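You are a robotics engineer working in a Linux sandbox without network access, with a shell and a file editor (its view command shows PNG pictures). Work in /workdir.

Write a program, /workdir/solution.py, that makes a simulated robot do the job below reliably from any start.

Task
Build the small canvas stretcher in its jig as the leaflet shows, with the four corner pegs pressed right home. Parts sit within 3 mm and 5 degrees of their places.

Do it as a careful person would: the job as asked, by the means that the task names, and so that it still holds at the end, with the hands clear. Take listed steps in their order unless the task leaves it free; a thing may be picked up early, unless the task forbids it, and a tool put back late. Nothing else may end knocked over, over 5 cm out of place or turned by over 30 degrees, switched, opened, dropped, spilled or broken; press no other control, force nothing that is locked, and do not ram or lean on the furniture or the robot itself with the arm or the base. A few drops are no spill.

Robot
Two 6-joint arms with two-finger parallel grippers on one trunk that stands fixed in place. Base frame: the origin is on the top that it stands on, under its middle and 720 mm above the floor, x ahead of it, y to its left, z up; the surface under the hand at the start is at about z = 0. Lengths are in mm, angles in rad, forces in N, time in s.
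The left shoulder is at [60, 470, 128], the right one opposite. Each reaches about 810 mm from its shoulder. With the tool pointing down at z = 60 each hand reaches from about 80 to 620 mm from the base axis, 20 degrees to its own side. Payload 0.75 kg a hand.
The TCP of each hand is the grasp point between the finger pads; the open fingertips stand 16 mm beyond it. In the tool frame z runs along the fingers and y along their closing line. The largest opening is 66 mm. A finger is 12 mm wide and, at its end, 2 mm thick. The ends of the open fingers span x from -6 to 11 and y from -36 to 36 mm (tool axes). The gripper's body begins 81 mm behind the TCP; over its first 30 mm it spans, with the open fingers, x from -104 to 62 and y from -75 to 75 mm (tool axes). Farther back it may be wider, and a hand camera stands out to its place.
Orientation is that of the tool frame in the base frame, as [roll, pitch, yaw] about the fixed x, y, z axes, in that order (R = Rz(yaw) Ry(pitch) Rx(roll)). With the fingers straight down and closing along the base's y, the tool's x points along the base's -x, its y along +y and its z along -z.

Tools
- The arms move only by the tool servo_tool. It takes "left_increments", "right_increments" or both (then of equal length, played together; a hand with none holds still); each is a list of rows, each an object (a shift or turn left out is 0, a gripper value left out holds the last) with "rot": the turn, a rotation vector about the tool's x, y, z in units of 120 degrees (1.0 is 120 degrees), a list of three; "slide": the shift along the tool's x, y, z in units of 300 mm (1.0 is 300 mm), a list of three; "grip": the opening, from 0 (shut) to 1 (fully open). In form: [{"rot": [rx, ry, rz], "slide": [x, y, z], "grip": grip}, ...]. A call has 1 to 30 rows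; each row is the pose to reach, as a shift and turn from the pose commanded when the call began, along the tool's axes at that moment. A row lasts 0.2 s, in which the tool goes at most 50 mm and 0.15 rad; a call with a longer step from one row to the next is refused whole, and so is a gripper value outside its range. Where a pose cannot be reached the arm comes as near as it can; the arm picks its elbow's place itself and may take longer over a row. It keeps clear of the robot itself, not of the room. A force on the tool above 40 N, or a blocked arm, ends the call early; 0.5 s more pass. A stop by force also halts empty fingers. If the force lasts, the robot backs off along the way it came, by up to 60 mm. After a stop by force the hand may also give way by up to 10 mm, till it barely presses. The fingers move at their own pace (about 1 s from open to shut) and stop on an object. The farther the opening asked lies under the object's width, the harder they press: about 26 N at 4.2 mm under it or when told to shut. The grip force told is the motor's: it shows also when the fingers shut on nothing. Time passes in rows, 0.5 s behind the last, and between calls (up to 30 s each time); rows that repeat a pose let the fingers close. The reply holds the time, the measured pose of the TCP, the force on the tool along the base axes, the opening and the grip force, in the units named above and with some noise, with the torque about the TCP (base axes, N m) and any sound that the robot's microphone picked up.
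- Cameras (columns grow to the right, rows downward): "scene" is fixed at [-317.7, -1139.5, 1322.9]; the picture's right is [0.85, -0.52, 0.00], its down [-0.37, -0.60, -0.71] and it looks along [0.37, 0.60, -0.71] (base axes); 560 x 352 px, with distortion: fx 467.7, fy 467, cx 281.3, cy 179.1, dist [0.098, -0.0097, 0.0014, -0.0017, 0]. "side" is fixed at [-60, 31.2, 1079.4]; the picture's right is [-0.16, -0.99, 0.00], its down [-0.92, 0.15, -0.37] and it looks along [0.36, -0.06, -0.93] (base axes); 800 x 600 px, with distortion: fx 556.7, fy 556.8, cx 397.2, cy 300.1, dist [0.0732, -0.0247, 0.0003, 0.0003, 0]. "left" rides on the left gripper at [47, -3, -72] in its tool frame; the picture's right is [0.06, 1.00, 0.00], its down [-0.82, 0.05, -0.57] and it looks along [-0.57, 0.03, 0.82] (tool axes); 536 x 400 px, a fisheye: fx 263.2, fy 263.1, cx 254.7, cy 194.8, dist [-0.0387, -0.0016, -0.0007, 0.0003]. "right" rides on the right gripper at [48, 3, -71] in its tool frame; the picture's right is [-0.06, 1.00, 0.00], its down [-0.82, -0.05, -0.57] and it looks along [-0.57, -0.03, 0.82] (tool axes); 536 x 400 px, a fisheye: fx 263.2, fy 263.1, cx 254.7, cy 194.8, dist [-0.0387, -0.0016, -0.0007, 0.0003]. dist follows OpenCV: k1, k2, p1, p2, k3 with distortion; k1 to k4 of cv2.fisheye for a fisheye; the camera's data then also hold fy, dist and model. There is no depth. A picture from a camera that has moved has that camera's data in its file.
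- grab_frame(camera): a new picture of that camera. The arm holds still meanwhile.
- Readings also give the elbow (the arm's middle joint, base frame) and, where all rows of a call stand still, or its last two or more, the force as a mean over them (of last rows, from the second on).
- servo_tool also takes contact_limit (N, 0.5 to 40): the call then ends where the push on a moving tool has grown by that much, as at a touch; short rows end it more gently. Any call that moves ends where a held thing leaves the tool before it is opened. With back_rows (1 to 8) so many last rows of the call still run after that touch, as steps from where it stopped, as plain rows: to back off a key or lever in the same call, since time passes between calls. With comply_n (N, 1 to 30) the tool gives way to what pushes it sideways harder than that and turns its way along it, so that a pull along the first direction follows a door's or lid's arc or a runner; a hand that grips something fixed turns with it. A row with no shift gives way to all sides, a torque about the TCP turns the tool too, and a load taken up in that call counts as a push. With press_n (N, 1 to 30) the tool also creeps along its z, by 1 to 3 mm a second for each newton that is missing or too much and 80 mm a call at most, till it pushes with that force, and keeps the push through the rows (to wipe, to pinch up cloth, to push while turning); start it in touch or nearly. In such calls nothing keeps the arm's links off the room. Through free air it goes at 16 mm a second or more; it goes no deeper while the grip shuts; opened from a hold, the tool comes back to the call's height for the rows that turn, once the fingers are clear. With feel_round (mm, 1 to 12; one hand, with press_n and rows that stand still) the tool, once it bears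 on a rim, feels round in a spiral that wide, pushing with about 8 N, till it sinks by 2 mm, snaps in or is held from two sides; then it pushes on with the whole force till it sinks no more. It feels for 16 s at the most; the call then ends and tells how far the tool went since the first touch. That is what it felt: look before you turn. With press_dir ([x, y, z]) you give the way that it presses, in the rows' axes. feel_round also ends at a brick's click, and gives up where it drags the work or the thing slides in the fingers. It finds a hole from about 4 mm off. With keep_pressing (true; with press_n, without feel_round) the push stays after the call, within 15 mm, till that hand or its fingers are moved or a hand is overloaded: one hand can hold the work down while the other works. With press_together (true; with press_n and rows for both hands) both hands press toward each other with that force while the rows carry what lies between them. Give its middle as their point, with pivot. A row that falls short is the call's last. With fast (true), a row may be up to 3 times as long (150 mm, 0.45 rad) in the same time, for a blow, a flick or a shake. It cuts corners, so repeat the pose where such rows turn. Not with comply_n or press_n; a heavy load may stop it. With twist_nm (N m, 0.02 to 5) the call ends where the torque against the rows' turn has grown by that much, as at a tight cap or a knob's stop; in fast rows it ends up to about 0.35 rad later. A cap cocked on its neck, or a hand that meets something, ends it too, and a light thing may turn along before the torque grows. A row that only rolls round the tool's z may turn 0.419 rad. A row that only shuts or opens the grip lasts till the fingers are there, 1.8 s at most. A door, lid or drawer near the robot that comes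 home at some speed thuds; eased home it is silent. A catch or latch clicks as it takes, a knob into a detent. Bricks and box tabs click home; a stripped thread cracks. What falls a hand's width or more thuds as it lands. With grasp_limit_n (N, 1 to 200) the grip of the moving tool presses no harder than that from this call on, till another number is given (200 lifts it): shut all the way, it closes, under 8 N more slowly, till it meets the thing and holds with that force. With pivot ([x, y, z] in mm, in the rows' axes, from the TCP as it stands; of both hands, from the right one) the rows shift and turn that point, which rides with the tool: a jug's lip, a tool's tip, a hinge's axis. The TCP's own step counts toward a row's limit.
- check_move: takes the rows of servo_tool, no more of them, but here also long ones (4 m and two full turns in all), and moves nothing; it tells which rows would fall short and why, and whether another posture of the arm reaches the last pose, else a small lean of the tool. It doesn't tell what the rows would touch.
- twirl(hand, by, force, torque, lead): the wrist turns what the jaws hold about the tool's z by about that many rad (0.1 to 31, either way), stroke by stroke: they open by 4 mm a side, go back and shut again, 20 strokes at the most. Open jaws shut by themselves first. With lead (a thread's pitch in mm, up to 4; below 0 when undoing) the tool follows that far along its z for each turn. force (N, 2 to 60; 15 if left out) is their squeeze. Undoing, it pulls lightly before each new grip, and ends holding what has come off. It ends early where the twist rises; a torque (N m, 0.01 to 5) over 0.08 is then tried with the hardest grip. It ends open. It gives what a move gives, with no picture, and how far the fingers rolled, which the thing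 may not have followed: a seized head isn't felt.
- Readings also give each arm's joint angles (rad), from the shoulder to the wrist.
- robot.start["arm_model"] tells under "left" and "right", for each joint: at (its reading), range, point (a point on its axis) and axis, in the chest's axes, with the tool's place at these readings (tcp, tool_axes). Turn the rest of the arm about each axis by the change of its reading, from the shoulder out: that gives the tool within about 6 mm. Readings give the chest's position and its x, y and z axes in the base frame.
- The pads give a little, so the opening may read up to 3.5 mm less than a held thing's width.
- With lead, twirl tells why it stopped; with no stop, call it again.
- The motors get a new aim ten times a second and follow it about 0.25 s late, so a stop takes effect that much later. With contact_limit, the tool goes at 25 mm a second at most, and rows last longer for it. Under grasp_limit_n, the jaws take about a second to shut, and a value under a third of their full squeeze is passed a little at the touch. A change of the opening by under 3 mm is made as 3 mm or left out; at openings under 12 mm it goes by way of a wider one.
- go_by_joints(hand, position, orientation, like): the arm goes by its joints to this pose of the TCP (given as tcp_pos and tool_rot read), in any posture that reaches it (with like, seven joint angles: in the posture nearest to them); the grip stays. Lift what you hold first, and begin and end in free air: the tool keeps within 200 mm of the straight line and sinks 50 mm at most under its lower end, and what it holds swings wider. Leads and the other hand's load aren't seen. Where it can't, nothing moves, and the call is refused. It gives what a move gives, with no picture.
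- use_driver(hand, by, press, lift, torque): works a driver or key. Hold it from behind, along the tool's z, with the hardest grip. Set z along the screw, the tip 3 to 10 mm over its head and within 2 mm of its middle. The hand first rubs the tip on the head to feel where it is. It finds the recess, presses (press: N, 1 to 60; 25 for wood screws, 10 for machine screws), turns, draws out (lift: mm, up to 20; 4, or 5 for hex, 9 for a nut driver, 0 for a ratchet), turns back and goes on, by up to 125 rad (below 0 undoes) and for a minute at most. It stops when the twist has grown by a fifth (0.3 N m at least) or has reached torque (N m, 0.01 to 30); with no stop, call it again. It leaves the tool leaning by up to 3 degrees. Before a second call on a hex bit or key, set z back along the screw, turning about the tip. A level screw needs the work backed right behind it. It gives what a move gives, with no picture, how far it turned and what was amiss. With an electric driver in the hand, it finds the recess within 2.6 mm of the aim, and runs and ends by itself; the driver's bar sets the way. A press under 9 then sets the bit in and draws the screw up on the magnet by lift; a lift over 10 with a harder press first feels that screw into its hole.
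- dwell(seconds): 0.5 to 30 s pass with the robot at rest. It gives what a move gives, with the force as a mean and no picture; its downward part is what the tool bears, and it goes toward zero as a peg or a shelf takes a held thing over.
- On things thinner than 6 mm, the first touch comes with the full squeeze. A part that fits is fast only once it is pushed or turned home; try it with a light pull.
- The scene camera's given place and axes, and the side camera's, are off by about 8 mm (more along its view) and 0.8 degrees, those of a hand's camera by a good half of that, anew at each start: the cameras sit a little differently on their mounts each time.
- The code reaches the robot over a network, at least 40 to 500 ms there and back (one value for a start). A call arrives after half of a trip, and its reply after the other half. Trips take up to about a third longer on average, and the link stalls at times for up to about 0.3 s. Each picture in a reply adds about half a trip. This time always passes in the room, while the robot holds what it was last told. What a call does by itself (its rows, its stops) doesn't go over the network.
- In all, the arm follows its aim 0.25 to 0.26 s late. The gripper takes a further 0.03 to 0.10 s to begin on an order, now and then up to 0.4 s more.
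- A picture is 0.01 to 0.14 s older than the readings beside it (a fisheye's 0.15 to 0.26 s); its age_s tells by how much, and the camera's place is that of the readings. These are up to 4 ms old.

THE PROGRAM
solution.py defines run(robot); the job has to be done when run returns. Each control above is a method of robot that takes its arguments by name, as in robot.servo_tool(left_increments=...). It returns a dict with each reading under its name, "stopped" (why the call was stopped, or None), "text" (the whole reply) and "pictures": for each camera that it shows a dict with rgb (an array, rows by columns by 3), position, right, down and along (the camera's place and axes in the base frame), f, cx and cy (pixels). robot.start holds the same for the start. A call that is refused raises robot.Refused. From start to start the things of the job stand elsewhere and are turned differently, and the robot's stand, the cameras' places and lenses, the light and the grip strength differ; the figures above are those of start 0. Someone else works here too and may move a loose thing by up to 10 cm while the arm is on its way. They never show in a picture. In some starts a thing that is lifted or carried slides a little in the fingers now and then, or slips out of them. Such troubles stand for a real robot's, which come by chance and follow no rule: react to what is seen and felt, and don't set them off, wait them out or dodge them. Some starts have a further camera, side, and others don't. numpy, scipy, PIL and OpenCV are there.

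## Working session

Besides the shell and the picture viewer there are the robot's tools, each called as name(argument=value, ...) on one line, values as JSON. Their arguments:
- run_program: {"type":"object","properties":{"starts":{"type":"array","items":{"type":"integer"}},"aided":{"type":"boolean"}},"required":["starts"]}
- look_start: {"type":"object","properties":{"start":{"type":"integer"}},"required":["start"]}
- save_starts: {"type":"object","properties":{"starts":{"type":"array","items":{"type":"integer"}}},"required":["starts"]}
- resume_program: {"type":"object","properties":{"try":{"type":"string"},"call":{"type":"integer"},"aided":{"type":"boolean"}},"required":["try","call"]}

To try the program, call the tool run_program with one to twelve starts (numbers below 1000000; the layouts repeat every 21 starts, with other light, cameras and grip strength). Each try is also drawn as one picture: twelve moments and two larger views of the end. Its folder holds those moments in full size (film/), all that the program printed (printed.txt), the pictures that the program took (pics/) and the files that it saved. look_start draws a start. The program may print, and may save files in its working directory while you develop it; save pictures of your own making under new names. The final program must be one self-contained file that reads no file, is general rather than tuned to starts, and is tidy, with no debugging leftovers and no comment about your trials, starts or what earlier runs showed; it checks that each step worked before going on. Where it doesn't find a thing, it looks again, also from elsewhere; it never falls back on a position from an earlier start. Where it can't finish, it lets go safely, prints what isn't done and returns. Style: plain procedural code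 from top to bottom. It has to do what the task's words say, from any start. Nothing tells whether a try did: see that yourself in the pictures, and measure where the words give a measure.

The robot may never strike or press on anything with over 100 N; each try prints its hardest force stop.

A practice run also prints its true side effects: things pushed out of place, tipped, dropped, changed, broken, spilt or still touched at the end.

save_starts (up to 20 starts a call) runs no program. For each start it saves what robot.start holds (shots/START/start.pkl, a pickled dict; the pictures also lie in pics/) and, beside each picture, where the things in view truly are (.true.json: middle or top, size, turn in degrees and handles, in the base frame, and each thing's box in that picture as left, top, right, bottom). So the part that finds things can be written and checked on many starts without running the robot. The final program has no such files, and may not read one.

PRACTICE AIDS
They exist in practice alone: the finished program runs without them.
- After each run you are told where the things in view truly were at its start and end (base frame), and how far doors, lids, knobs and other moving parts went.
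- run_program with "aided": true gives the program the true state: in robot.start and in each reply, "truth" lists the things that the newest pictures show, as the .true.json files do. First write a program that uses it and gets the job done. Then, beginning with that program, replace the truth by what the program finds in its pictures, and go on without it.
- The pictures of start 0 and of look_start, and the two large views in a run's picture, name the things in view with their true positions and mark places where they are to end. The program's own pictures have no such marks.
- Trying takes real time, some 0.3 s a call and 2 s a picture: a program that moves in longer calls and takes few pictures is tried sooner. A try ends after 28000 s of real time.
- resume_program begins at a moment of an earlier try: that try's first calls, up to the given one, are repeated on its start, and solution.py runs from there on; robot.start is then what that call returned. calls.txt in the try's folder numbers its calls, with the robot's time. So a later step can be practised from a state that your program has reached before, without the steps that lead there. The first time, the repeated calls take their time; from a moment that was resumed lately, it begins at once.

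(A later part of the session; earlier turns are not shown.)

```bash
cd /workdir; ls; wc -l src/*
```

```text
an3.py
ba.py
ba2.py
cal.py
crop.py
dev.py
devhead.py
e2.py
e3.py
e4.py
embed.py
ev.sh
fing.py
fing2.py
k2.py
kfit.py
kin.py
lg.sh
mk.sh
mont.py
pics
rect.py
runs
shots
solution.py
src
start0
t1.py
t2.py
t3.py
t4.py
t5.py
t6.py
t7.py
t8.py
t9.py
w
x1.py
x2.py
x3.py
x4.py
x5.py
x6.py
x7.py
x8.py
   64 src/a_geom.py
   80 src/b_shapes.py
  150 src/c_edges.py
  189 src/d_arm.py
  176 src/e_fit.py
  247 src/f_find.py
  358 src/g_plan.py
  249 src/h_look.py
  131 src/i_pick.py
  128 src/j_seat.py
  102 src/k_job.py
 1874 total
```

```bash
cd /workdir; cat src/a_geom.py src/b_shapes.py src/c_edges.py
```

```text
import contextlib
import itertools
import re

import cv2
import numpy as np
from scipy.linalg import block_diag
from scipy.optimize import least_squares, linprog
from scipy.spatial import cKDTree
from scipy.spatial.transform import Rotation

HANDS = ("left", "right")
UP = np.array([0.0, 0.0, 1.0])
DEG = np.pi / 180


# ---------------------------------------------------------------- poses (4 x 4, mm)

def pose(place=(0, 0, 0), axes=None):
    T = np.eye(4)
    T[:3, 3] = place
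    if axes is not None:
        T[:3, :3] = axes
    return T


def turn(vector):
    return cv2.Rodrigues(np.array(vector, float))[0]


def turn_of(axes):
    return Rotation.from_matrix(axes).as_rotvec()


def flat(x, y, z=0.0, yaw=0.0):
    return pose((x, y, z), turn((0, 0, yaw)))


def yaw_of(T):
    return np.arctan2(T[1, 0], T[0, 0])


def wrap(angle, period=2 * np.pi):
    return (angle + period / 2) % period - period / 2


def inverse(T):
    return pose(-T[:3, :3].T @ T[:3, 3], T[:3, :3].T)


def carry(T, points):
    return np.asarray(points, float) @ T[:3, :3].T + T[:3, 3]


def nudge(step):
    return pose(step[:3], turn(step[3:]))


def step_of(T):
    return np.r_[T[:3, 3], turn_of(T[:3, :3])]


def unit(v):
    return v / np.maximum(np.linalg.norm(v, axis=-1, keepdims=True), 1e-9)


# ---------------------------------------------------------------- shapes of the kit and the fingers

TABLE, PLATE, WOOD, WALNUT, BORE, CHERRY, PEG = range(7)
# Rough shade and hue (log of brightness, log of red over blue) of each paint on an upward and on a sideways face.
TINT = np.array([[(0, 0), (0, 0)], [(0, -0.6), (-1.0, -0.4)], [(1.1, 1.0), (0.2, 1.4)], [(-0.3, 0.9), (-1.3, 1.0)],
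                 [(-0.6, 1.1), (-0.6, 1.1)], [(0.6, 1.4), (-0.2, 1.7)], [(-0.4, 0.9), (-0.4, 0.9)]])


def box(x0, x1, y0, y1, z0, z1, paint):
    (x0, x1), (y0, y1) = sorted((x0, x1)), sorted((y0, y1))
    return [(x0, y0), (x1, y0), (x1, y1), (x0, y1)], z0, z1, paint


def make_shape(prisms=(), rods=(), bores=()):
    """Upright prisms, upright rods (x, y, radius, z0, z1, paint) and the mouths of bores (x, y, radius, z)."""
    solids, points, tangents = [], [], []
    ring = np.arange(24) * np.pi / 12
    ring = np.c_[np.cos(ring), np.sin(ring)]
    rounds = [((x, y) + 1.004 * r * ring, z0, z1, paint) for x, y, r, z0, z1, paint in rods]
    for number, (corners, z0, z1, paint) in enumerate(list(prisms) + rounds):
        corners = np.array(corners, float)
        ahead = np.roll(corners, -1, 0)
        out = unit(ahead - corners) @ [[0, -1], [1, 0]]
        normals = np.r_[np.c_[out, 0 * out[:, 0]], [UP, -UP]]
        offsets = np.r_[(out * corners).sum(1), z1, -z0]
        faces = np.round(normals @ (310, 73, 17) + offsets * 7.3) * 8 + paint
        if number >= len(prisms):
            faces[:-2] = faces[0]
        middle = np.r_[corners.mean(0), (z0 + z1) / 2]
        radius = np.hypot(np.linalg.norm(corners - middle[:2], axis=1).max(), (z1 - z0) / 2)
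        solids.append((normals, offsets, faces, paint, middle, radius))
        for a, b in zip(corners, ahead) if number < len(prisms) else ():
            for start, end in (((*a, z0), (*b, z0)), ((*a, z1), (*b, z1)), ((*a, z0), (*a, z1))):
                along = np.subtract(end, start)
                count = max(2, round(np.linalg.norm(along) / 2.5))
                points.append(start + np.outer((np.arange(count) + 0.5) / count, along))
                tangents.append(np.tile(unit(along), (count, 1)))
    for x, y, r, z in [(x, y, r, z) for x, y, r, z0, z1, _ in rods for z in (z0, z1)] + list(bores):
        points.append(np.c_[(x, y) + r * ring, np.full(len(ring), z)])
        tangents.append(np.c_[-ring[:, 1], ring[:, 0], np.zeros(len(ring))])
    return dict(solids=solids, prisms=list(prisms) + rounds, rods=list(rods), bores=list(bores),
                points=np.concatenate(points), tangents=np.concatenate(tangents))


def make_peg(bevel=1.15):
    """A peg: a rod with both ends bevelled."""
    shape = make_shape([], [(0, 0, 5, bevel - 18, 18 - bevel, PEG)])
    normals, offsets, faces, paint, middle, radius = shape["solids"][0]
    slants = np.concatenate([unit(normals[:-2] + end) for end in (UP, -UP)])
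    shape["solids"] = [(np.r_[normals, slants], np.r_[offsets[:-2], 18, 18, np.full(len(slants), (23.02 - bevel) / np.sqrt(2))],
                        np.r_[faces, np.full(len(slants), faces[0])], paint, middle, radius + 1)]
    shape["points"] = np.r_[shape["points"], shape["points"] * (1 - bevel / 5, 1 - bevel / 5, 18 / (18 - bevel))]
    shape["tangents"] = np.tile(shape["tangents"], (2, 1))
    return shape


def make_kit():
    """The jig and the parts, each in its own axes: x along it, z up from its foot (a peg: along z, from its middle)."""
    ends, corners = (-1, 1), [(a, b) for a in (-1, 1) for b in (-1, 1)]
    jig = [box(-137.5, 137.5, -167.5, 167.5, 0, 12, PLATE)]
    for a, b in corners:
        jig += [box(a * 120.5, a * 133.7, b * 116, b * 163.7, 12, 29.5, WALNUT),
                box(a * 86, a * 120.5, b * 150.5, b * 163.7, 12, 29.5, WALNUT),
                box(a * 77.2, a * 89.4, b * 85, b * 111.7, 12, 22, WALNUT)]
    return dict(
        jig=make_shape(jig),
        long=make_shape([box(-150, 150, -15, 15, 0, 9, WOOD)] + [box(a * 15.4, a * 119.5, -15, 15, 9, 18, WOOD) for a in ends],
                        [(a * 75, 0, 3.9, 18, 34, WOOD) for a in ends], [(a * 135, 0, 5.4, 9) for a in ends]),
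        short=make_shape([box(-120, 120, -15, 15, 9, 18, WOOD), box(-89.5, 89.5, -15, 15, 0, 9, WOOD)],
                         [(a * 45, 0, 3.9, 18, 34, WOOD) for a in ends], [(a * 105, 0, 5.4, 18) for a in ends]),
        cross=make_shape([box(-120, 120, -15, 15, 9, 18, CHERRY), box(-89.5, 89.5, -15, 15, 0, 9, CHERRY)]),
        brace=make_shape([([(-75.6, -12), (75.6, -12), (51.6, 12), (-51.6, 12)], 0, 12, WOOD)], [],
                         [(a * 42.43, 0, 4.4, 12) for a in ends]),
        block=make_shape([box(-75, 75, -18, 18, 0, 18, WOOD)], [], [(x, 0, 5.6, 18) for x in (-60, -20, 20, 60)]),
        peg=make_peg())


KIT = make_kit()


# ---------------------------------------------------------------- pictures

def to_pixels(lens, points):
    fx, fy, cx, cy, k = lens
    r = np.maximum(np.hypot(points[..., 0], points[..., 1]), 1e-9)
    angle = np.arctan2(r, points[..., 2])
    scale = angle * np.polyval([k[3], k[2], k[1], k[0], 1], angle ** 2) / r
    return np.stack([fx * points[..., 0] * scale + cx, fy * points[..., 1] * scale + cy], -1)


def to_rays(lens, pixels):
    fx, fy, cx, cy, k = lens
    x, y = (pixels[..., 0] - cx) / fx, (pixels[..., 1] - cy) / fy
    angle = r = np.maximum(np.hypot(x, y), 1e-9)
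    for _ in range(5):
        angle = r / np.polyval([k[3], k[2], k[1], k[0], 1], angle ** 2)
    return np.stack([x / r * np.sin(angle), y / r * np.sin(angle), np.cos(angle)], -1)


def sample(image, pixels):
    """The image at these pixels (rows by columns by 2)."""
    return cv2.remap(image, pixels.astype(np.float32), None, cv2.INTER_LINEAR, borderMode=cv2.BORDER_REPLICATE)


def make_view(picture):
    """A hand camera's picture: shade and hue, and behind them brightness and red less blue in linear light."""
    rgb = np.asarray(picture["rgb"], np.float32)
    lens = (picture["f"], picture["fy"], picture["cx"], picture["cy"], list(picture["dist"]))
    light = cv2.GaussianBlur((rgb / 255) ** 2.2, (0, 0), 0.7)
    red, bright, blue = light[..., 0], light @ np.float32([0.3, 0.55, 0.15]), light[..., 2]
    shade, hue = np.log(bright + 0.01), np.log((red + 0.01) / (blue + 0.01))
    return dict(rgb=rgb, lens=lens, shade=shade, hue=hue, tint=np.dstack([shade, hue, bright, red - blue]))


def finger_outline(opening, side):
    """A finger's outline as its hand's camera sees it (tool axes): from the knuckle over the tip to the root."""
    return (np.array([(14.55, 17.6, -20), (7.43, 1.9, 16), (7.43, 0, 16), (-2.43, 0, 16), (-11.15, 2.4, -8),
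                      (-21.1, 5.15, -35), (-32, 8.2, -65)]) + (0, opening / 2, 0)) * (1, side, 1)


def mark_room(view, mount, opening):
    """For each pixel, how far it is from the gripper and from the rim of the lens."""
    rows, columns = view["rgb"].shape[:2]
    free = np.zeros((rows, columns), np.uint8)
    cv2.circle(free, np.int32(view["lens"][2:4]), int(0.98 * view["lens"][0]), 1, -1)
    free[[0, -1]] = free[:, [0, -1]] = 0
    outlines = [np.array([(-17, -150, -60), (-17, 0, -60), (-17, 150, -60), (-17, 150, -120), (-17, -150, -120)])]
    for side in (-1, 1):
        line = finger_outline(opening, side)
        outlines.append(np.r_[line[:1] + [(0, 150 * side, 0), (0, 12 * side, 0)], line, line[-1:] + (0, 150 * side, 0)])
    for line in outlines:
        line = np.concatenate([np.linspace(a, b, 8) for a, b in zip(line, line[1:])])
        cv2.fillPoly(free, [np.int32(np.round(to_pixels(view["lens"], carry(inverse(mount), line))))], 0)
    view["room"] = cv2.distanceTransform(free, cv2.DIST_L2, 3)


def cast(rays, bodies):
    """What camera rays meet first among bodies (shape, pose in the camera): depth, body, face, paint, sideways."""
    depth = np.full(len(rays), 1e5)
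    body, face = np.full(len(rays), -1), np.zeros(len(rays))
    paint, sideways = np.full(len(rays), TABLE), np.zeros(len(rays), int)
    for number, (shape, T) in enumerate(bodies):
        eye, ways = -T[:3, :3].T @ T[:3, 3], rays @ T[:3, :3]
        for normals, offsets, faces, colour, middle, radius in shape["solids"]:
            gap = np.linalg.norm(middle - eye)
            near = np.flatnonzero(ways @ (middle - eye) > (np.sqrt(gap ** 2 - radius ** 2) if gap > radius else -gap))
            if not len(near):
                continue
            slope = ways[near] @ normals.T + 1e-12
            reach = (offsets - normals @ eye) / slope
            entries = np.where(slope < 0, reach, -1e9)
            side, entry = entries.argmax(1), entries.max(1)
            met = (entry > 0) & (entry < np.where(slope > 0, reach, 1e9).min(1)) & (entry < depth[near] - 1e-6)
            near, side = near[met], side[met]
            depth[near], body[near], face[near], paint[near] = entry[met], number, faces[side], colour
            sideways[near] = np.abs(normals[side, 2]) < 0.8
        mine = np.flatnonzero(body == number)
        spots = eye + ways[mine] * depth[mine, None]
        for x, y, r, z in shape["bores"]:
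            inside = mine[(np.hypot(spots[:, 0] - x, spots[:, 1] - y) < r) & (np.abs(spots[:, 2] - z) < 0.01)]
            face[inside], paint[inside] = 0.5, BORE
    return depth, body, face, paint, sideways


def edge_points(shape, T):
    """The shape's edges, with the flanks of its rods as the camera sees them."""
    points, tangents = [shape["points"]], [shape["tangents"]]
    eye = inverse(T)[:3, 3]
    for x, y, r, z0, z1, _ in shape["rods"]:
        gap = np.hypot(eye[0] - x, eye[1] - y)
        heights = np.arange(z0 + 0.75, z1, 1.5)
        for sign in (-1, 1) if gap > 1.5 * r else ():
            angle = np.arctan2(eye[1] - y, eye[0] - x) + sign * np.arccos(r / gap)
            points.append(np.outer(heights, UP) + (x + r * np.cos(angle), y + r * np.sin(angle), 0))
            tangents.append(np.tile(UP, (len(heights), 1)))
    return np.concatenate(points), np.concatenate(tangents)


def clear_edges(view, bodies, wanted, clear=3.0):
    """Points on the wanted bodies' edges that lie in plain sight, with the step in tint to expect across each."""
    lens, found = view["lens"], []
    for number in wanted:
        shape, T = bodies[number]
        points, tangents = edge_points(shape, T)
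        seen = carry(T, points)
        pixels = to_pixels(lens, seen)
        along = to_pixels(lens, seen + tangents @ T[:3, :3].T) - pixels
        keep = (sample(view["room"], pixels[None])[0] > 4.5) & (seen[:, 2] > 5) & (np.linalg.norm(along, axis=1) > 0.15)
        found.append(np.c_[np.full(len(points), number), points, pixels, unit(along) @ [[0, 1], [-1, 0]],
                           np.linalg.norm(seen, axis=1), np.abs(tangents[:, np.ptp(points, axis=0).argmax()])][keep])
    found = np.concatenate(found)
    pixels, across = found[:, 4:6], found[:, 6:8]
    probes = pixels + across * np.array([-clear, -0.4, 0.4, clear])[:, None, None]
    depth, body, face, paint, sideways = (a.reshape(4, -1) for a in cast(to_rays(lens, probes).reshape(-1, 3), bodies))
    same = (body[1:] == body[:-1]) & (face[1:] == face[:-1])
    own = (body[1:3] == found[:, 0]) & (np.abs(depth[1:3] - found[:, 8]) < 3 + 0.015 * found[:, 8])
    contrast = TINT[paint[2], sideways[2]] - TINT[paint[1], sideways[1]]
    dark = np.isin(paint, (PEG, BORE))
    plain = same | (dark[1:] & dark[:-1])
    keep = np.flatnonzero(plain[0] & ~same[1] & plain[2] & own.any(0) & (np.abs(contrast).max(1) > 0.3))
    cells = np.c_[found[keep, 0], np.floor(pixels[keep] / 2.5)]
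    keep = keep[np.unique(cells, axis=0, return_index=True)[1]]
    return dict(body=found[keep, 0].astype(int), point=found[keep, 1:4], pixel=pixels[keep], across=across[keep],
                contrast=contrast[keep], crease=(paint[1] == paint[2])[keep], crosswise=found[keep, 9] < 0.8)


def edge_peaks(view, pixels, across, contrast, reach):
    """The three best steps across each edge point: how far off (pixels), and how strong in the way expected."""
    offsets = np.arange(-2 * np.ceil(reach) - 4, 2 * np.ceil(reach) + 5) / 2
    line = pixels[:, None] + across[:, None] * offsets[:, None]
    aside = (across @ [[0, -1], [1, 0]])[:, None]
    profile = sum(sample(view["tint"], line + k * aside) for k in (-1, 0, 1)) / 3
    steep = np.linalg.norm(profile[:, 3:-1, 2:] - profile[:, 1:-3, 2:], axis=2)
    before, peak, after = steep[:, :-2], steep[:, 1:-1], steep[:, 2:]
    where = offsets[3:-3] + 0.25 * (before - after) / np.minimum(before - 2 * peak + after, -1e-6)
    rise = ((profile[:, 6:, :2] - profile[:, :-6, :2]) * (1, 1.5) * unit(contrast)[:, None]).sum(2)
    strength = np.where((peak > before) & (peak >= after) & (np.abs(where) <= reach), np.maximum(rise, 0), 0)
    best = np.argsort(-strength, axis=1)[:, :3]
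    return np.take_along_axis(where, best, 1), np.take_along_axis(strength, best, 1)


def edge_slopes(lens, T, points, across):
    """Pixels of a body's points, and how they move across their edges with a small step of that body."""
    seen = carry(T, points)
    pixels = to_pixels(lens, seen)
    push = np.stack([((to_pixels(lens, seen + 0.01 * axis) - pixels) * across).sum(1) / 0.01
                     for axis in T[:3, :3].T], 1)
    return pixels, np.c_[push, np.cross(points, push)]
```

```bash
cd /workdir; cat src/d_arm.py src/e_fit.py
```

```text
# ---------------------------------------------------------------- arms

SHOULDER = {"left": np.array([60.0, 470, 128]), "right": np.array([60.0, -470, 128])}
UPPER_ARM, FOREARM, HAND = np.array([59.55, 0, 300]), 300.0, 199.8
JOINT_RANGE = np.array([(-2.2, -1.6, 0.45, -2.6, 0.2, -2.9), (2.2, 1.13, 2.95, 2.6, 2.05, 2.9)])
# How far a joint's aim must lead before it moves, and while it moves.
DEAD_BAND = np.array([6.5, 16, 12, 4, 5, 8]) / 1000
DRAG = 0.72 * DEAD_BAND
STIFFNESS = 2e5  # of a joint, N mm a radian
DITHER = [(1.3 - 0.08 * k) * (-1) ** (k // 2) for k in range(10)] + [0, 0]
FULL_OPENING = 66.0
# Standard deviations of a joint reading's steady error, and of its play from picture to picture.
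JOINT_ERROR = np.array([2, 2, 2, 4, 2.5, 2.5]) * DEG
JOINT_PLAY = np.array([3, 3, 3, 5, 4, 10]) / 1000


class Setback(Exception):
    """A step did not work out; the job takes stock and tries again."""


def about_y(angle):
    c, s = np.cos(angle), np.sin(angle)
    return np.array([[c, 0, s], [0, 1, 0], [-s, 0, c]])


def about_z(angle):
    c, s = np.cos(angle), np.sin(angle)
    return np.array([[c, -s, 0], [s, c, 0], [0, 0, 1]])


def downward(heading, lean=0.0):
    """Tool axes with the camera facing along heading and the fingers leaning that way."""
    return about_z(heading) @ about_y(np.pi - lean)


def tool_pose(hand, q):
    upper = about_z(q[0]) @ about_y(q[1])
    fore = upper @ about_y(q[2])
    axes = fore @ about_z(q[3]) @ about_y(q[4]) @ about_z(q[5])
    return pose(SHOULDER[hand] + upper @ UPPER_ARM + fore[:, 2] * FOREARM + axes[:, 2] * HAND, axes)


def joints_for(hand, T):
    """The joints for a tool pose (or many), elbow up; a straight elbow where it is out of reach."""
    x, y, z = np.moveaxis(T[..., :3, 3] - T[..., :3, 2] * HAND - SHOULDER[hand], -1, 0)
    upper, crank = np.linalg.norm(UPPER_ARM), np.arctan2(UPPER_ARM[0], UPPER_ARM[2])
    bend = np.arccos(np.clip((x * x + y * y + z * z - upper ** 2 - FOREARM ** 2) / (2 * upper * FOREARM), -1, 1))
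    swing = np.arctan2(y, x)
    lean = np.arctan2(np.hypot(x, y), z) - crank - np.arctan2(FOREARM * np.sin(bend), upper + FOREARM * np.cos(bend))
    cs, ss, cp, sp = np.cos(swing), np.sin(swing), np.cos(lean + bend + crank), np.sin(lean + bend + crank)
    rest = np.stack([cs * cp, ss * cp, -sp, -ss, cs, 0 * cs, cs * sp, ss * sp, cp], -1).reshape(*cs.shape, 3, 3) @ T[..., :3, :3]
    return np.stack([swing, lean, bend + crank, np.arctan2(rest[..., 1, 2], rest[..., 0, 2]),
                     np.arccos(np.clip(rest[..., 2, 2], -1, 1)), np.arctan2(rest[..., 2, 1], -rest[..., 2, 0])], -1)


def joint_slopes(hand, q, rider):
    """The step of something that rides on the tool, in its own axes, for each radian of each joint."""
    back = inverse(tool_pose(hand, q) @ rider)
    return np.array([step_of(back @ tool_pose(hand, q + 1e-5 * axis) @ rider) for axis in np.eye(6)]).T / 1e-5


def make_arm(robot, hand):
    arm = dict(hand=hand, offset=np.zeros(6), local=np.zeros(6), sag=np.zeros(6), sights=[],
               doubt=np.diag(JOINT_ERROR ** 2), parked=False, load=None, failed=[], snapped=False)
    take_readings(arm, robot.start)
    picture = robot.grab_frame(camera=hand)["pictures"][hand]
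    camera = pose(picture["position"], np.array([picture["right"], picture["down"], picture["along"]]).T)
    arm["mount"] = arm["drawn_mount"] = nudge(step_of(inverse(tool_pose(hand, arm["read"])) @ camera))
    arm["aim"] = resting_aim(arm)
    return arm


def take_readings(arm, reply):
    hand = arm["hand"]
    axes = Rotation.from_euler("xyz", reply[hand + "_tool_rot"]).as_matrix()
    arm.update(read=joints_for(hand, pose(reply[hand + "_tcp_pos"], axes)), opening=reply[hand + "_opening"],
               force=np.array(reply[hand + "_ft_force"]), snapped=arm["snapped"] or "snap" in reply.get("text", ""))


def joints_now(arm):
    """The true joints: the readings with what the pictures have shown of their errors."""
    return arm["read"] + arm["offset"] + arm["local"]


def tool_now(arm):
    return tool_pose(arm["hand"], joints_now(arm))


def aim_for(arm, q):
    """The aims that bring the joints to these true angles, against the readings' errors and the arm's weight."""
    reach = np.sin(q[..., 1]) * UPPER_ARM[2] + np.cos(q[..., 1]) * UPPER_ARM[0] + np.sin(q[..., 1] + q[..., 2]) * FOREARM
    sag = np.multiply.outer(reach, (0, 4.2e-5, 0.8e-5, 0, 0, 0)) + (0, 0, 0.007, 0, 0, 0) + arm["sag"]
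    return q - arm["offset"] - arm["local"] - sag


def resting_aim(arm):
    return aim_for(arm, joints_now(arm))


def rows_for(arm, aims):
    back = inverse(tool_pose(arm["hand"], arm["aim"]))
    steps = [step_of(back @ tool_pose(arm["hand"], aim)) for aim in aims]
    for before, step in zip(steps, steps[1:]):
        step[3:] = min(step[3:], step[3:] - 2 * np.pi * unit(step[3:]), key=lambda spin: np.linalg.norm(spin - before[3:]))
    return [{"slide": (step[:3] / 300).tolist(), "rot": (step[3:] / (120 * DEG)).tolist()} for step in steps]


def stride(hand, a, b):
    """The step between two sets of joints, as a share of what one row may do."""
    step = step_of(inverse(tool_pose(hand, a)) @ tool_pose(hand, b))
    return max(np.linalg.norm(step[:3]) / 48, np.linalg.norm(step[3:]) / 0.143)


def play(robot, arm, aims, opening=None):
    """Give the joints these aims, one a row."""
    aims = np.concatenate([np.linspace(a, b, int(stride(arm["hand"], a, b)) + 2)[1:]
                           for a, b in zip([arm["aim"], *aims], aims)])
    for first in range(0, len(aims), 30):
        rows = rows_for(arm, aims[first:first + 30])
        if opening is not None:
            rows[0]["grip"] = min(1.0, float(opening) / FULL_OPENING)
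        reply = robot.servo_tool(**{arm["hand"] + "_increments": rows})
        take_readings(arm, reply)
        arm["aim"] = aims[first:first + 30][-1]
        if reply["stopped"] or "out of reach" in reply["text"]:
            arm["aim"] = resting_aim(arm)
            raise Setback(reply["stopped"] or f"the {arm['hand']} arm fell short of its aim")


def renew_aim(robot, arm):
    """Tell the arm, in free air, to be where it is, so that its aim is known again."""
    arm["sag"] = np.zeros(6)
    arm["aim"] = resting_aim(arm)
    T = tool_pose(arm["hand"], arm["aim"])
    angles = Rotation.from_matrix(T[:3, :3]).as_euler("xyz")
    take_readings(arm, robot.go_by_joints(hand=arm["hand"], position=T[:3, 3].tolist(), orientation=angles.tolist()))


def follow(robot, arm, path, pace=0.85, opening=None):
    """Go along a path of true joints, easing in and out, with each aim leading by its dead band."""
    path = np.array([joints_now(arm), *path])
    length = np.cumsum([0] + [stride(arm["hand"], a, b) + 1e-6 for a, b in zip(path, path[1:])])
    count = int(length[-1] / pace) + 3
    speed = np.minimum(np.minimum(np.arange(count) + 1, count - np.arange(count)), 3)
    marks = np.r_[0, np.cumsum(speed)] / speed.sum() * length[-1]
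    way = np.array([np.interp(marks, length, joint) for joint in path.T]).T
    lead = np.clip(np.diff(way, axis=0) * count / 0.004, -1, 1) * DRAG
    aims = aim_for(arm, way[1:]) + lead
    first, last = aim_for(arm, way[0]) + 0.8 * lead[0], aim_for(arm, way[-1])
    play(robot, arm, [first, *aims, aims[-1], last], opening)


def go_straight(robot, arm, T, pace=0.4, opening=None):
    start = tool_now(arm)
    shift, spin = T[:3, 3] - start[:3, 3], turn_of(T[:3, :3] @ start[:3, :3].T)
    shares = np.linspace(0, 1, int(np.linalg.norm(shift) / 15 + np.linalg.norm(spin) / 0.1) + 2)[1:]
    poses = np.array([pose(start[:3, 3] + share * shift, turn(share * spin) @ start[:3, :3]) for share in shares])
    follow(robot, arm, joints_for(arm["hand"], poses), pace, opening)


def shake(robot, arm, aim, band):
    """Swing the aim to and fro, less and less, so that friction leaves the joints in the middle of their dead bands."""
    play(robot, arm, [aim + share * band for share in DITHER])


def settle(robot, arm, T, within=np.inf):
    """Bring the tool, in free air, to rest at this pose, and learn how far the joints sag there."""
    q = joints_for(arm["hand"], T)
    for _ in range(2):
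        shake(robot, arm, aim_for(arm, q), DEAD_BAND)
        miss = np.linalg.norm(tool_now(arm)[:3, 3] - T[:3, 3])
        LOG("SAG", arm["hand"], q, (arm["read"] - arm["aim"]) * 1000, miss)
        if miss > 18:
            raise Setback(f"the {arm['hand']} arm is held up")
        arm["sag"] = np.clip(0.8 * arm["sag"] + 0.5 * (joints_now(arm) - q), -DEAD_BAND, DEAD_BAND)
        if miss < within:
            break


def lead_for(arm, q, force):
    """How far each joint's aim must lead, at these joints, for the fingertips to push straight down with this force."""
    levers = (tool_pose(arm["hand"], q)[:3, :3] @ joint_slopes(arm["hand"], q, pose((2.5, 0, 16)))[:3])[2]
    return -levers * force / STIFFNESS


def set_fingers(robot, arm, opening):
    play(robot, arm, [arm["aim"]] * 2, opening)


# ---------------------------------------------------------------- fitting shapes to a picture

# Standard deviations of what the joints leave unexplained in a camera's pose.
CAMERA_PLAY = np.array([0.4, 0.4, 0.4, 0.002, 0.002, 0.002])


def finger_edges(lens, mount, opening):
    """Points on both fingers' outlines, their pixels, and the way out of the fingers there."""
    points, tangents = [], []
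    for side in (-1, 1):
        line = finger_outline(opening, side)
        for first, count in ((0, 14), (2, 6), (3, 10), (4, 10)):
            along = line[first + 1] - line[first]
            points.append(line[first] + np.outer(np.linspace(0.15, 0.85, count), along))
            tangents.append(np.tile(unit(along) * side, (count, 1)))
    points, tangents = np.concatenate(points), np.concatenate(tangents)
    pixels = to_pixels(lens, carry(inverse(mount), points))
    return points, pixels, unit(to_pixels(lens, carry(inverse(mount), points + tangents)) - pixels) @ [[0, 1], [-1, 0]]


def fit_mount(mount, views):
    """Where the camera sits on its hand, from the outline of the fingers in these views."""
    shifts = np.stack(np.meshgrid(np.arange(-15, 16), np.arange(-12, 13), np.arange(-24, 25, 2)), -1).reshape(-1, 3)
    score = 0
    for view in views:
        points, _, across = finger_edges(view["lens"], mount, view["opening"])
        pixels = to_pixels(view["lens"], carry(inverse(mount), points[::3] - shifts[:, None]))
        rise = sample(view["shade"], pixels + 2.5 * across[::3]) - sample(view["shade"], pixels - 2.5 * across[::3])
        score = score + np.clip(rise, -0.3, 0.8).mean(1)

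    def moved(step):
        return pose(step[:3]) @ mount @ pose(axes=turn(step[3:]))

    def misses(step):
        gaps = [((to_pixels(lens, carry(inverse(moved(step)), points)) - pixels) * across).sum(1) / 0.3
                for lens, points, pixels, across in marks]
        return np.concatenate(gaps + [step / (5, 5, 8, 0.006, 0.006, 0.006)])

    step = np.r_[shifts[score.argmax()], 0.0, 0, 0]
    for reach in (4.0, 2.0):
        marks = []
        for view in views:
            points, pixels, across = finger_edges(view["lens"], moved(step), view["opening"])
            where, strength = edge_peaks(view, pixels, across, np.tile((1.0, 0), (len(points), 1)), reach)
            good = strength[:, 0] > 0.25
            marks.append((view["lens"], points[good], (pixels + across * where[:, :1])[good], across[good]))
        step = least_squares(misses, step, loss="soft_l1", x_scale="jac").x
    return moved(step)


def camera_spread(arm, read, doubt):
    """The covariance of the camera's pose, in its own axes, for joints with this doubt."""
    slopes = joint_slopes(arm["hand"], read + arm["offset"], arm["mount"])
    return slopes @ (doubt + np.diag(JOINT_PLAY ** 2)) @ slopes.T + np.diag(CAMERA_PLAY ** 2)


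def fit_view(view, camera, spread, things, spreads, reaches, held=None):
    """Bring the camera and some of the things onto the picture's edges.

    spreads maps a thing's number to the covariance of its pose, or to None for a landmark; other things only hide
    what is behind them. Thing number held rides with the camera. Gives the camera, the things' poses, for each thing
    its count of edge points, the share of them that fit and that share among its crosswise edges, and last the
    weight of the landmarks on the camera's pose.
    """
    free = [number for number, own in spreads.items() if own is not None]
    priors = [camera] + [inverse(camera) @ things[n]["pose"] if n == held else things[n]["pose"] for n in free]
    stiffness = block_diag(*[np.linalg.inv(own) for own in [spread] + [spreads[n] for n in free]])
    state = list(priors)

    def in_camera(number):
        T = state[1 + free.index(number)] if number in free else things[number]["pose"]
        return T if number == held else inverse(state[0]) @ T

    for reach in reaches:
        edges = clear_edges(view, [(KIT[thing["kind"]], in_camera(n)) for n, thing in enumerate(things)], spreads)
        edges = {key: values[~edges["crease"] | (reach <= 4)] for key, values in edges.items()}
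        body, across = edges["body"], edges["across"]
        if not len(body):
            return camera, [thing["pose"] for thing in things], {n: (0, 0.0, 0.0) for n in spreads}, np.zeros((6, 6))
        where, strength = edge_peaks(view, edges["pixel"], across, edges["contrast"], reach)
        sure = (strength > 0.13) * (np.minimum(strength, 0.6) / (np.minimum(strength[:, :1], 0.6) + 1e-6)) ** 1.5
        for sweep in range(5):
            slopes, shift, depth = np.zeros((len(body), len(stiffness))), np.zeros(len(body)), np.ones(len(body))
            for number in set(body):
                own, T = body == number, in_camera(number)
                seen = carry(T, edges["point"][own])
                pixels, push = edge_slopes(view["lens"], np.eye(4), seen, across[own])
                shift[own], depth[own] = ((pixels - edges["pixel"][own]) * across[own]).sum(1), np.linalg.norm(seen, axis=1)
                if number != held:
                    slopes[own, :6] = -push
                if number in free:
                    first, push = 6 + 6 * free.index(number), push[:, :3] @ T[:3, :3]
                    slopes[own, first:first + 6] = np.c_[push, np.cross(edges["point"][own], push)]
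            noise = np.hypot(0.35, 50 / depth)
            gaps = where - shift[:, None]
            trust = sure / (1 + (gaps / np.maximum(noise, reach / 2 / (1 + sweep))[:, None]) ** 2)
            best = trust.argmax(1)[:, None]
            gap = np.take_along_axis(gaps, best, 1)[:, 0]
            weight = np.take_along_axis(trust, best, 1)[:, 0] / noise ** 2 / 6
            drift = np.concatenate([step_of(inverse(prior) @ T) for prior, T in zip(priors, state)])
            steps = np.linalg.solve(slopes.T @ (slopes * weight[:, None]) + stiffness,
                                    slopes.T @ (weight * gap) - stiffness @ drift)
            state = [T @ nudge(step) for T, step in zip(state, steps.reshape(-1, 6))]
    fitting = ((np.abs(gaps) < 2.2 * noise[:, None]) & (sure > 0.3)).any(1)
    marks = ~np.isin(body, free)
    view["fit"] = dict(edges, fitting=fitting, pixel=edges["pixel"] + across * shift[:, None])
    shares = {n: ((body == n).sum(), fitting[body == n].sum() / max(1, (body == n).sum()),
                  np.r_[fitting[(body == n) & edges["crosswise"]], 1, 1].mean()) for n in spreads}
    return (state[0], [state[0] @ in_camera(n) for n in range(len(things))], shares,
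            slopes[marks, :6].T @ (slopes[marks, :6] * weight[marks, None]))


def note_sight(arm, view, camera, jig, weight):
    """Keep what a picture of the jig says about the arm's joints."""
    spread = np.linalg.inv(weight + np.diag([1e-3] * 3 + [10] * 3)) + camera_spread(arm, view["read"], np.zeros((6, 6)))
    arm["sights"].append((view["read"], inverse(jig) @ camera, np.linalg.cholesky(np.linalg.inv(spread)).T))


def calibrate(arms, jig):
    """The joints' errors and the jig's pose that best explain all sights of it."""
    def misses(x):
        found = [x[3:] / np.tile(JOINT_ERROR, len(arms))]
        for arm, offset in zip(arms, x[3:].reshape(-1, 6)):
            found += [scale @ step_of(inverse(flat(x[0], x[1], 0, x[2]) @ camera)
                                      @ tool_pose(arm["hand"], read + offset) @ arm["mount"])
                      for read, camera, scale in arm["sights"]]
        return np.concatenate(found)

    start = np.concatenate([[jig[0, 3], jig[1, 3], yaw_of(jig)]] + [arm["offset"] for arm in arms])
    fit = least_squares(misses, start, loss="soft_l1", f_scale=2, x_scale=np.r_[1, 1, np.full(len(start) - 2, 0.003)], ftol=1e-4)
    slopes = fit.jac[:, 3:]
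    doubt = np.linalg.inv(slopes.T @ slopes)
    for number, arm in enumerate(arms):
        own = slice(6 * number, 6 * number + 6)
        arm.update(offset=fit.x[3:][own], doubt=doubt[own, own], local=np.zeros(6))
    return flat(fit.x[0], fit.x[1], 0, fit.x[2])


def seen_from_above(view, camera, channel, grid):
    """A channel of the picture at a grid of places, and where these are in plain sight."""
    pixels = to_pixels(view["lens"], carry(inverse(camera), grid))
    return sample(view[channel], pixels), sample(view["room"], pixels) > 2


def place_grid(middle, half, cell, z):
    steps = np.arange(-half, half + cell / 2, cell)
    x, y = np.meshgrid(middle[0] + steps, middle[1] + steps, indexing="ij")
    return np.stack([x, y, np.full(x.shape, float(z))], -1)


def search_jig(view, camera):
    """The jig's pose and the camera's, from the cold plate and its warm blocks; the camera may be off by degrees."""
    spots, patterns = place_grid((0, 0), 216, 4, 0), []
    for yaw in np.arange(-15, 16, 3) * DEG:
        x, y = np.abs(spots @ about_z(yaw))[..., :2].transpose(2, 0, 1)
        blocks = ((x > 86) & (y > 116) & ((x > 120) | (y > 150))) | ((x > 77) & (x < 90) & (y > 85) & (y < 112))
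        plate, near = (x < 137.5) & (y < 167.5), (x < 160) & (y < 190)
        pattern = np.where(plate, np.where(blocks & (x < 134) & (y < 164), 3, -0.3 - 0.7 * ((x > 115) | (y > 145))), near)
        patterns.append((yaw, np.float32(pattern - pattern[near].mean() * near)))
    grid, guesses = place_grid((320, 0), 420, 4, 14), []
    for tilt in [(a * DEG, b * DEG, 0) for a in range(-9, 10, 3) for b in range(-9, 10, 3) if a * a + b * b < 100]:
        tilted = pose(camera[:3, 3], turn(tilt) @ camera[:3, :3])
        hue, clear = seen_from_above(view, tilted, "hue", grid)
        hue = np.float32(np.clip(hue - np.percentile(hue[clear], 8) - 0.3, -0.2, 0.2) * clear)
        for yaw, pattern in patterns:
            score = cv2.matchTemplate(hue, pattern, cv2.TM_CCORR)
            i, j = np.unravel_index(score.argmax(), score.shape)
            guesses.append((score[i, j], flat(*grid[i + 54, j + 54, :2], 0, yaw), tilted))
    spread = np.diag([15, 15, 15, 0.05, 0.05, 0.05]) ** 2
    for _, jig, tilted in sorted(guesses, key=lambda guess: -guess[0])[:6]:
        fitted, _, shares, weight = fit_view(view, tilted, spread, [dict(kind="jig", pose=jig)], {0: None}, (12, 12, 8, 5, 3, 2))
        if shares[0][0] > 150 and shares[0][1] > 0.72:
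            return jig, fitted, weight
    return None
```

run_program(starts=[1,6,20,24])

```text
start 1: the program ran to its end; ended at 1804 s after 907 calls; force stops 0; side effects: none; picture: runs/025_start1/film.png
truly, at the start (base frame, mm): long stretcher bar middle [306.0, 221.0, 17.0], turned -2.0 degrees; short stretcher bar middle [425.0, 319.0, 17.0], turned 1.0 degrees; long stretcher bar middle [328.0, 273.0, 17.0], turned 0.0 degrees; short stretcher bar middle [142.0, -204.0, 17.0], turned 173.0 degrees; cross bar middle [393.0, 415.0, 9.0], turned 157.0 degrees; small mitred brace middle [48.0, -313.0, 6.0], turned 180.0 degrees; small mitred brace middle [184.0, -353.0, 6.0], turned 68.0 degrees; small mitred brace middle [293.0, -367.0, 6.0], turned -99.0 degrees; small mitred brace middle [621.0, -319.0, 6.0], turned -125.0 degrees; corner peg middle [490.0, -250.0, 5.0], turned 98.0 degrees; corner peg middle [496.0, -292.0, 5.0], turned 124.0 degrees; corner peg middle [364.0, -303.0, 5.0], turned -22.0 degrees; corner peg middle [516.0, -398.0, 5.0], turned 98.0 degrees; leaflet middle [597.0, 1.0, 133.0], turned -90.0 degrees; peg block middle [411.0, -296.0, 9.0], turned -101.0 degrees
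truly, at the end (base frame, mm): long stretcher bar middle [223.0, 0.0, 29.0], turned -90.0 degrees; short stretcher bar middle [328.0, 135.0, 29.0], turned 0.0 degrees; long stretcher bar middle [433.0, 0.0, 29.0], turned -90.0 degrees; short stretcher bar middle [328.0, -135.0, 29.0], turned 180.0 degrees; cross bar middle [328.0, 0.0, 21.0], turned 0.0 degrees; small mitred brace middle [403.0, 104.0, 36.0], turned -45.0 degrees; small mitred brace middle [253.0, -105.0, 36.0], turned 135.0 degrees; small mitred brace middle [403.0, -105.0, 36.0], turned -135.0 degrees; small mitred brace middle [253.0, 105.0, 36.0], turned 45.0 degrees; corner peg middle [433.0, -135.0, 30.0], turned 123.0 degrees; corner peg middle [223.0, -135.0, 30.0], turned 149.0 degrees; corner peg middle [433.0, 135.0, 30.0], turned -143.0 degrees; corner peg middle [223.0, 135.0, 30.0], turned -74.0 degrees; green paint pot middle [323.0, 541.0, 28.0], turned -90.0 degrees; orange paint pot middle [243.0, 541.0, 28.0], turned -90.0 degrees; red paint pot middle [323.0, 613.0, 28.0], turned -90.0 degrees
Setback: stopped in row 9 (left hand): the held thing left the tool; the commanded pose is now the measured one
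Setback: the cross bar is not seen in the fingers
Setback: no clear way for the right arm
Setback: no brace is within reach
The stretcher is built.

start 6: the program ran to its end; ended at 1370 s after 735 calls; force stops 0; side effects: none; picture: runs/025_start6/film.png
truly, at the start (base frame, mm): long stretcher bar middle [334.0, 209.0, 17.0], turned -1.0 degrees; short stretcher bar middle [390.0, 347.0, 17.0], turned -1.0 degrees; long stretcher bar middle [242.0, 261.0, 17.0], turned 2.0 degrees; short stretcher bar middle [330.0, -223.0, 17.0], turned 0.0 degrees; cross bar middle [412.0, 434.0, 9.0], turned -161.0 degrees; small mitred brace middle [103.0, -266.0, 6.0], turned -29.0 degrees; small mitred brace middle [284.0, -339.0, 6.0], turned 113.0 degrees; small mitred brace middle [503.0, -465.0, 6.0], turned 162.0 degrees; small mitred brace middle [371.0, -349.0, 6.0], turned 88.0 degrees; corner peg middle [520.0, -309.0, 5.0], turned -167.0 degrees; corner peg middle [425.0, -314.0, 24.0], turned 5.0 degrees; corner peg middle [429.0, -354.0, 24.0], turned 5.0 degrees; corner peg middle [583.0, -271.0, 5.0], turned -157.0 degrees; green paint pot middle [323.0, 541.0, 28.0], turned -90.0 degrees; peg block middle [427.0, -334.0, 9.0], turned -85.0 degrees; oil bottle middle [403.0, 613.0, 37.0], turned -90.0 degrees
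truly, at the end (base frame, mm): long stretcher bar middle [223.0, 0.0, 29.0], turned -90.0 degrees; short stretcher bar middle [328.0, 135.0, 29.0], turned 0.0 degrees; long stretcher bar middle [433.0, 0.0, 29.0], turned 90.0 degrees; short stretcher bar middle [328.0, -135.0, 29.0], turned 0.0 degrees; cross bar middle [329.0, 0.0, 21.0], turned 180.0 degrees; small mitred brace middle [253.0, 104.0, 36.0], turned 45.0 degrees; small mitred brace middle [403.0, 104.0, 36.0], turned -45.0 degrees; small mitred brace middle [403.0, -105.0, 36.0], turned -135.0 degrees; small mitred brace middle [254.0, -105.0, 36.0], turned 135.0 degrees; corner peg middle [433.0, 135.0, 30.0], turned -98.0 degrees; corner peg middle [433.0, -135.0, 30.0], turned 30.0 degrees; corner peg middle [223.0, -135.0, 30.0], turned 51.0 degrees; corner peg middle [223.0, 135.0, 30.0], turned -135.0 degrees; green paint pot middle [323.0, 541.0, 28.0], turned -90.0 degrees; orange paint pot middle [243.0, 541.0, 28.0], turned -90.0 degrees; red paint pot middle [323.0, 613.0, 28.0], turned -90.0 degrees
Setback: a cross bar is not where it was
The stretcher is built.

start 20: the program ran to its end; ended at 1454 s after 726 calls; force stops 0; side effects: none; picture: runs/025_start20/film.png
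truly, at the start (base frame, mm): long stretcher bar middle [314.0, 216.0, 17.0], turned -1.0 degrees; short stretcher bar middle [386.0, 354.0, 17.0], turned 179.0 degrees; long stretcher bar middle [344.0, 270.0, 17.0], turned 1.0 degrees; short stretcher bar middle [339.0, -456.0, 17.0], turned 179.0 degrees; cross bar middle [285.0, 474.0, 9.0], turned -5.0 degrees; small mitred brace middle [113.0, -179.0, 6.0], turned -146.0 degrees; small mitred brace middle [136.0, -326.0, 6.0], turned 83.0 degrees; small mitred brace middle [238.0, -322.0, 6.0], turned -74.0 degrees; small mitred brace middle [338.0, -285.0, 6.0], turned 109.0 degrees; corner peg middle [560.0, -316.0, 5.0], turned 171.0 degrees; corner peg middle [521.0, -280.0, 5.0], turned -176.0 degrees; corner peg middle [404.0, -367.0, 5.0], turned -8.0 degrees; corner peg middle [514.0, -435.0, 5.0], turned -108.0 degrees; green paint pot middle [323.0, 541.0, 28.0], turned -90.0 degrees; oil bottle middle [403.0, 613.0, 37.0], turned -90.0 degrees; red paint pot middle [323.0, 613.0, 28.0], turned -90.0 degrees
truly, at the end (base frame, mm): long stretcher bar middle [223.0, 0.0, 29.0], turned -90.0 degrees; short stretcher bar middle [328.0, 135.0, 29.0], turned 180.0 degrees; long stretcher bar middle [433.0, 0.0, 29.0], turned -90.0 degrees; short stretcher bar middle [328.0, -135.0, 29.0], turned 180.0 degrees; cross bar middle [328.0, 0.0, 21.0], turned 180.0 degrees; small mitred brace middle [403.0, -105.0, 36.0], turned -135.0 degrees; small mitred brace middle [403.0, 105.0, 36.0], turned -45.0 degrees; small mitred brace middle [253.0, 106.0, 36.0], turned 45.0 degrees; small mitred brace middle [253.0, -104.0, 36.0], turned 135.0 degrees; corner peg middle [223.0, 135.0, 30.0], turned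 -136.0 degrees; corner peg middle [433.0, -135.0, 30.0], turned 118.0 degrees; corner peg middle [223.0, -135.0, 30.0], turned 51.0 degrees; corner peg middle [433.0, 135.0, 30.0], turned 152.0 degrees; green paint pot middle [323.0, 541.0, 28.0], turned -90.0 degrees; orange paint pot middle [243.0, 541.0, 28.0], turned -90.0 degrees; red paint pot middle [323.0, 613.0, 28.0], turned -90.0 degrees
Setback: the cross bar is not seen in the fingers
The stretcher is built.

start 24: the program ran to its end; ended at 1488 s after 808 calls; force stops 0; side effects: none; picture: runs/025_start24/film.png
truly, at the start (base frame, mm): long stretcher bar middle [323.0, 213.0, 17.0], turned -4.0 degrees; short stretcher bar middle [240.0, 360.0, 17.0], turned 0.0 degrees; long stretcher bar middle [367.0, 284.0, 17.0], turned 1.0 degrees; short stretcher bar middle [137.0, -48.0, 17.0], turned -79.0 degrees; cross bar middle [252.0, 426.0, 9.0], turned 9.0 degrees; small mitred brace middle [432.0, -467.0, 6.0], turned -159.0 degrees; small mitred brace middle [132.0, -257.0, 6.0], turned 117.0 degrees; small mitred brace middle [290.0, -283.0, 6.0], turned -96.0 degrees; small mitred brace middle [362.0, -311.0, 6.0], turned 91.0 degrees; corner peg middle [459.0, -213.0, 5.0], turned -165.0 degrees; corner peg middle [502.0, -296.0, 5.0], turned 16.0 degrees; corner peg middle [524.0, -351.0, 5.0], turned 76.0 degrees; corner peg middle [418.0, -393.0, 24.0], turned -6.0 degrees; green paint pot middle [323.0, 541.0, 28.0], turned -90.0 degrees; oil bottle middle [403.0, 613.0, 37.0], turned -90.0 degrees; red paint pot middle [323.0, 613.0, 28.0], turned -90.0 degrees
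truly, at the end (base frame, mm): long stretcher bar middle [433.0, 0.0, 29.0], turned -90.0 degrees; short stretcher bar middle [328.0, 135.0, 29.0], turned 0.0 degrees; long stretcher bar middle [223.0, 0.0, 29.0], turned -90.0 degrees; short stretcher bar middle [328.0, -135.0, 29.0], turned 180.0 degrees; cross bar middle [328.0, 0.0, 21.0], turned 0.0 degrees; small mitred brace middle [403.0, -105.0, 36.0], turned -135.0 degrees; small mitred brace middle [253.0, -104.0, 36.0], turned 135.0 degrees; small mitred brace middle [254.0, 105.0, 36.0], turned 45.0 degrees; small mitred brace middle [404.0, 104.0, 36.0], turned -45.0 degrees; corner peg middle [223.0, -135.0, 30.0], turned 94.0 degrees; corner peg middle [433.0, 135.0, 30.0], turned -115.0 degrees; corner peg middle [223.0, 135.0, 30.0], turned -46.0 degrees; corner peg middle [433.0, -135.0, 30.0], turned 6.0 degrees; green paint pot middle [323.0, 541.0, 28.0], turned -90.0 degrees; orange paint pot middle [243.0, 541.0, 28.0], turned -90.0 degrees; red paint pot middle [323.0, 613.0, 28.0], turned -90.0 degrees
Setback: stopped in row 9 (right hand): the held thing left the tool; the commanded pose is now the measured one
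Setback: a brace is not where it was
The stretcher is built.
```

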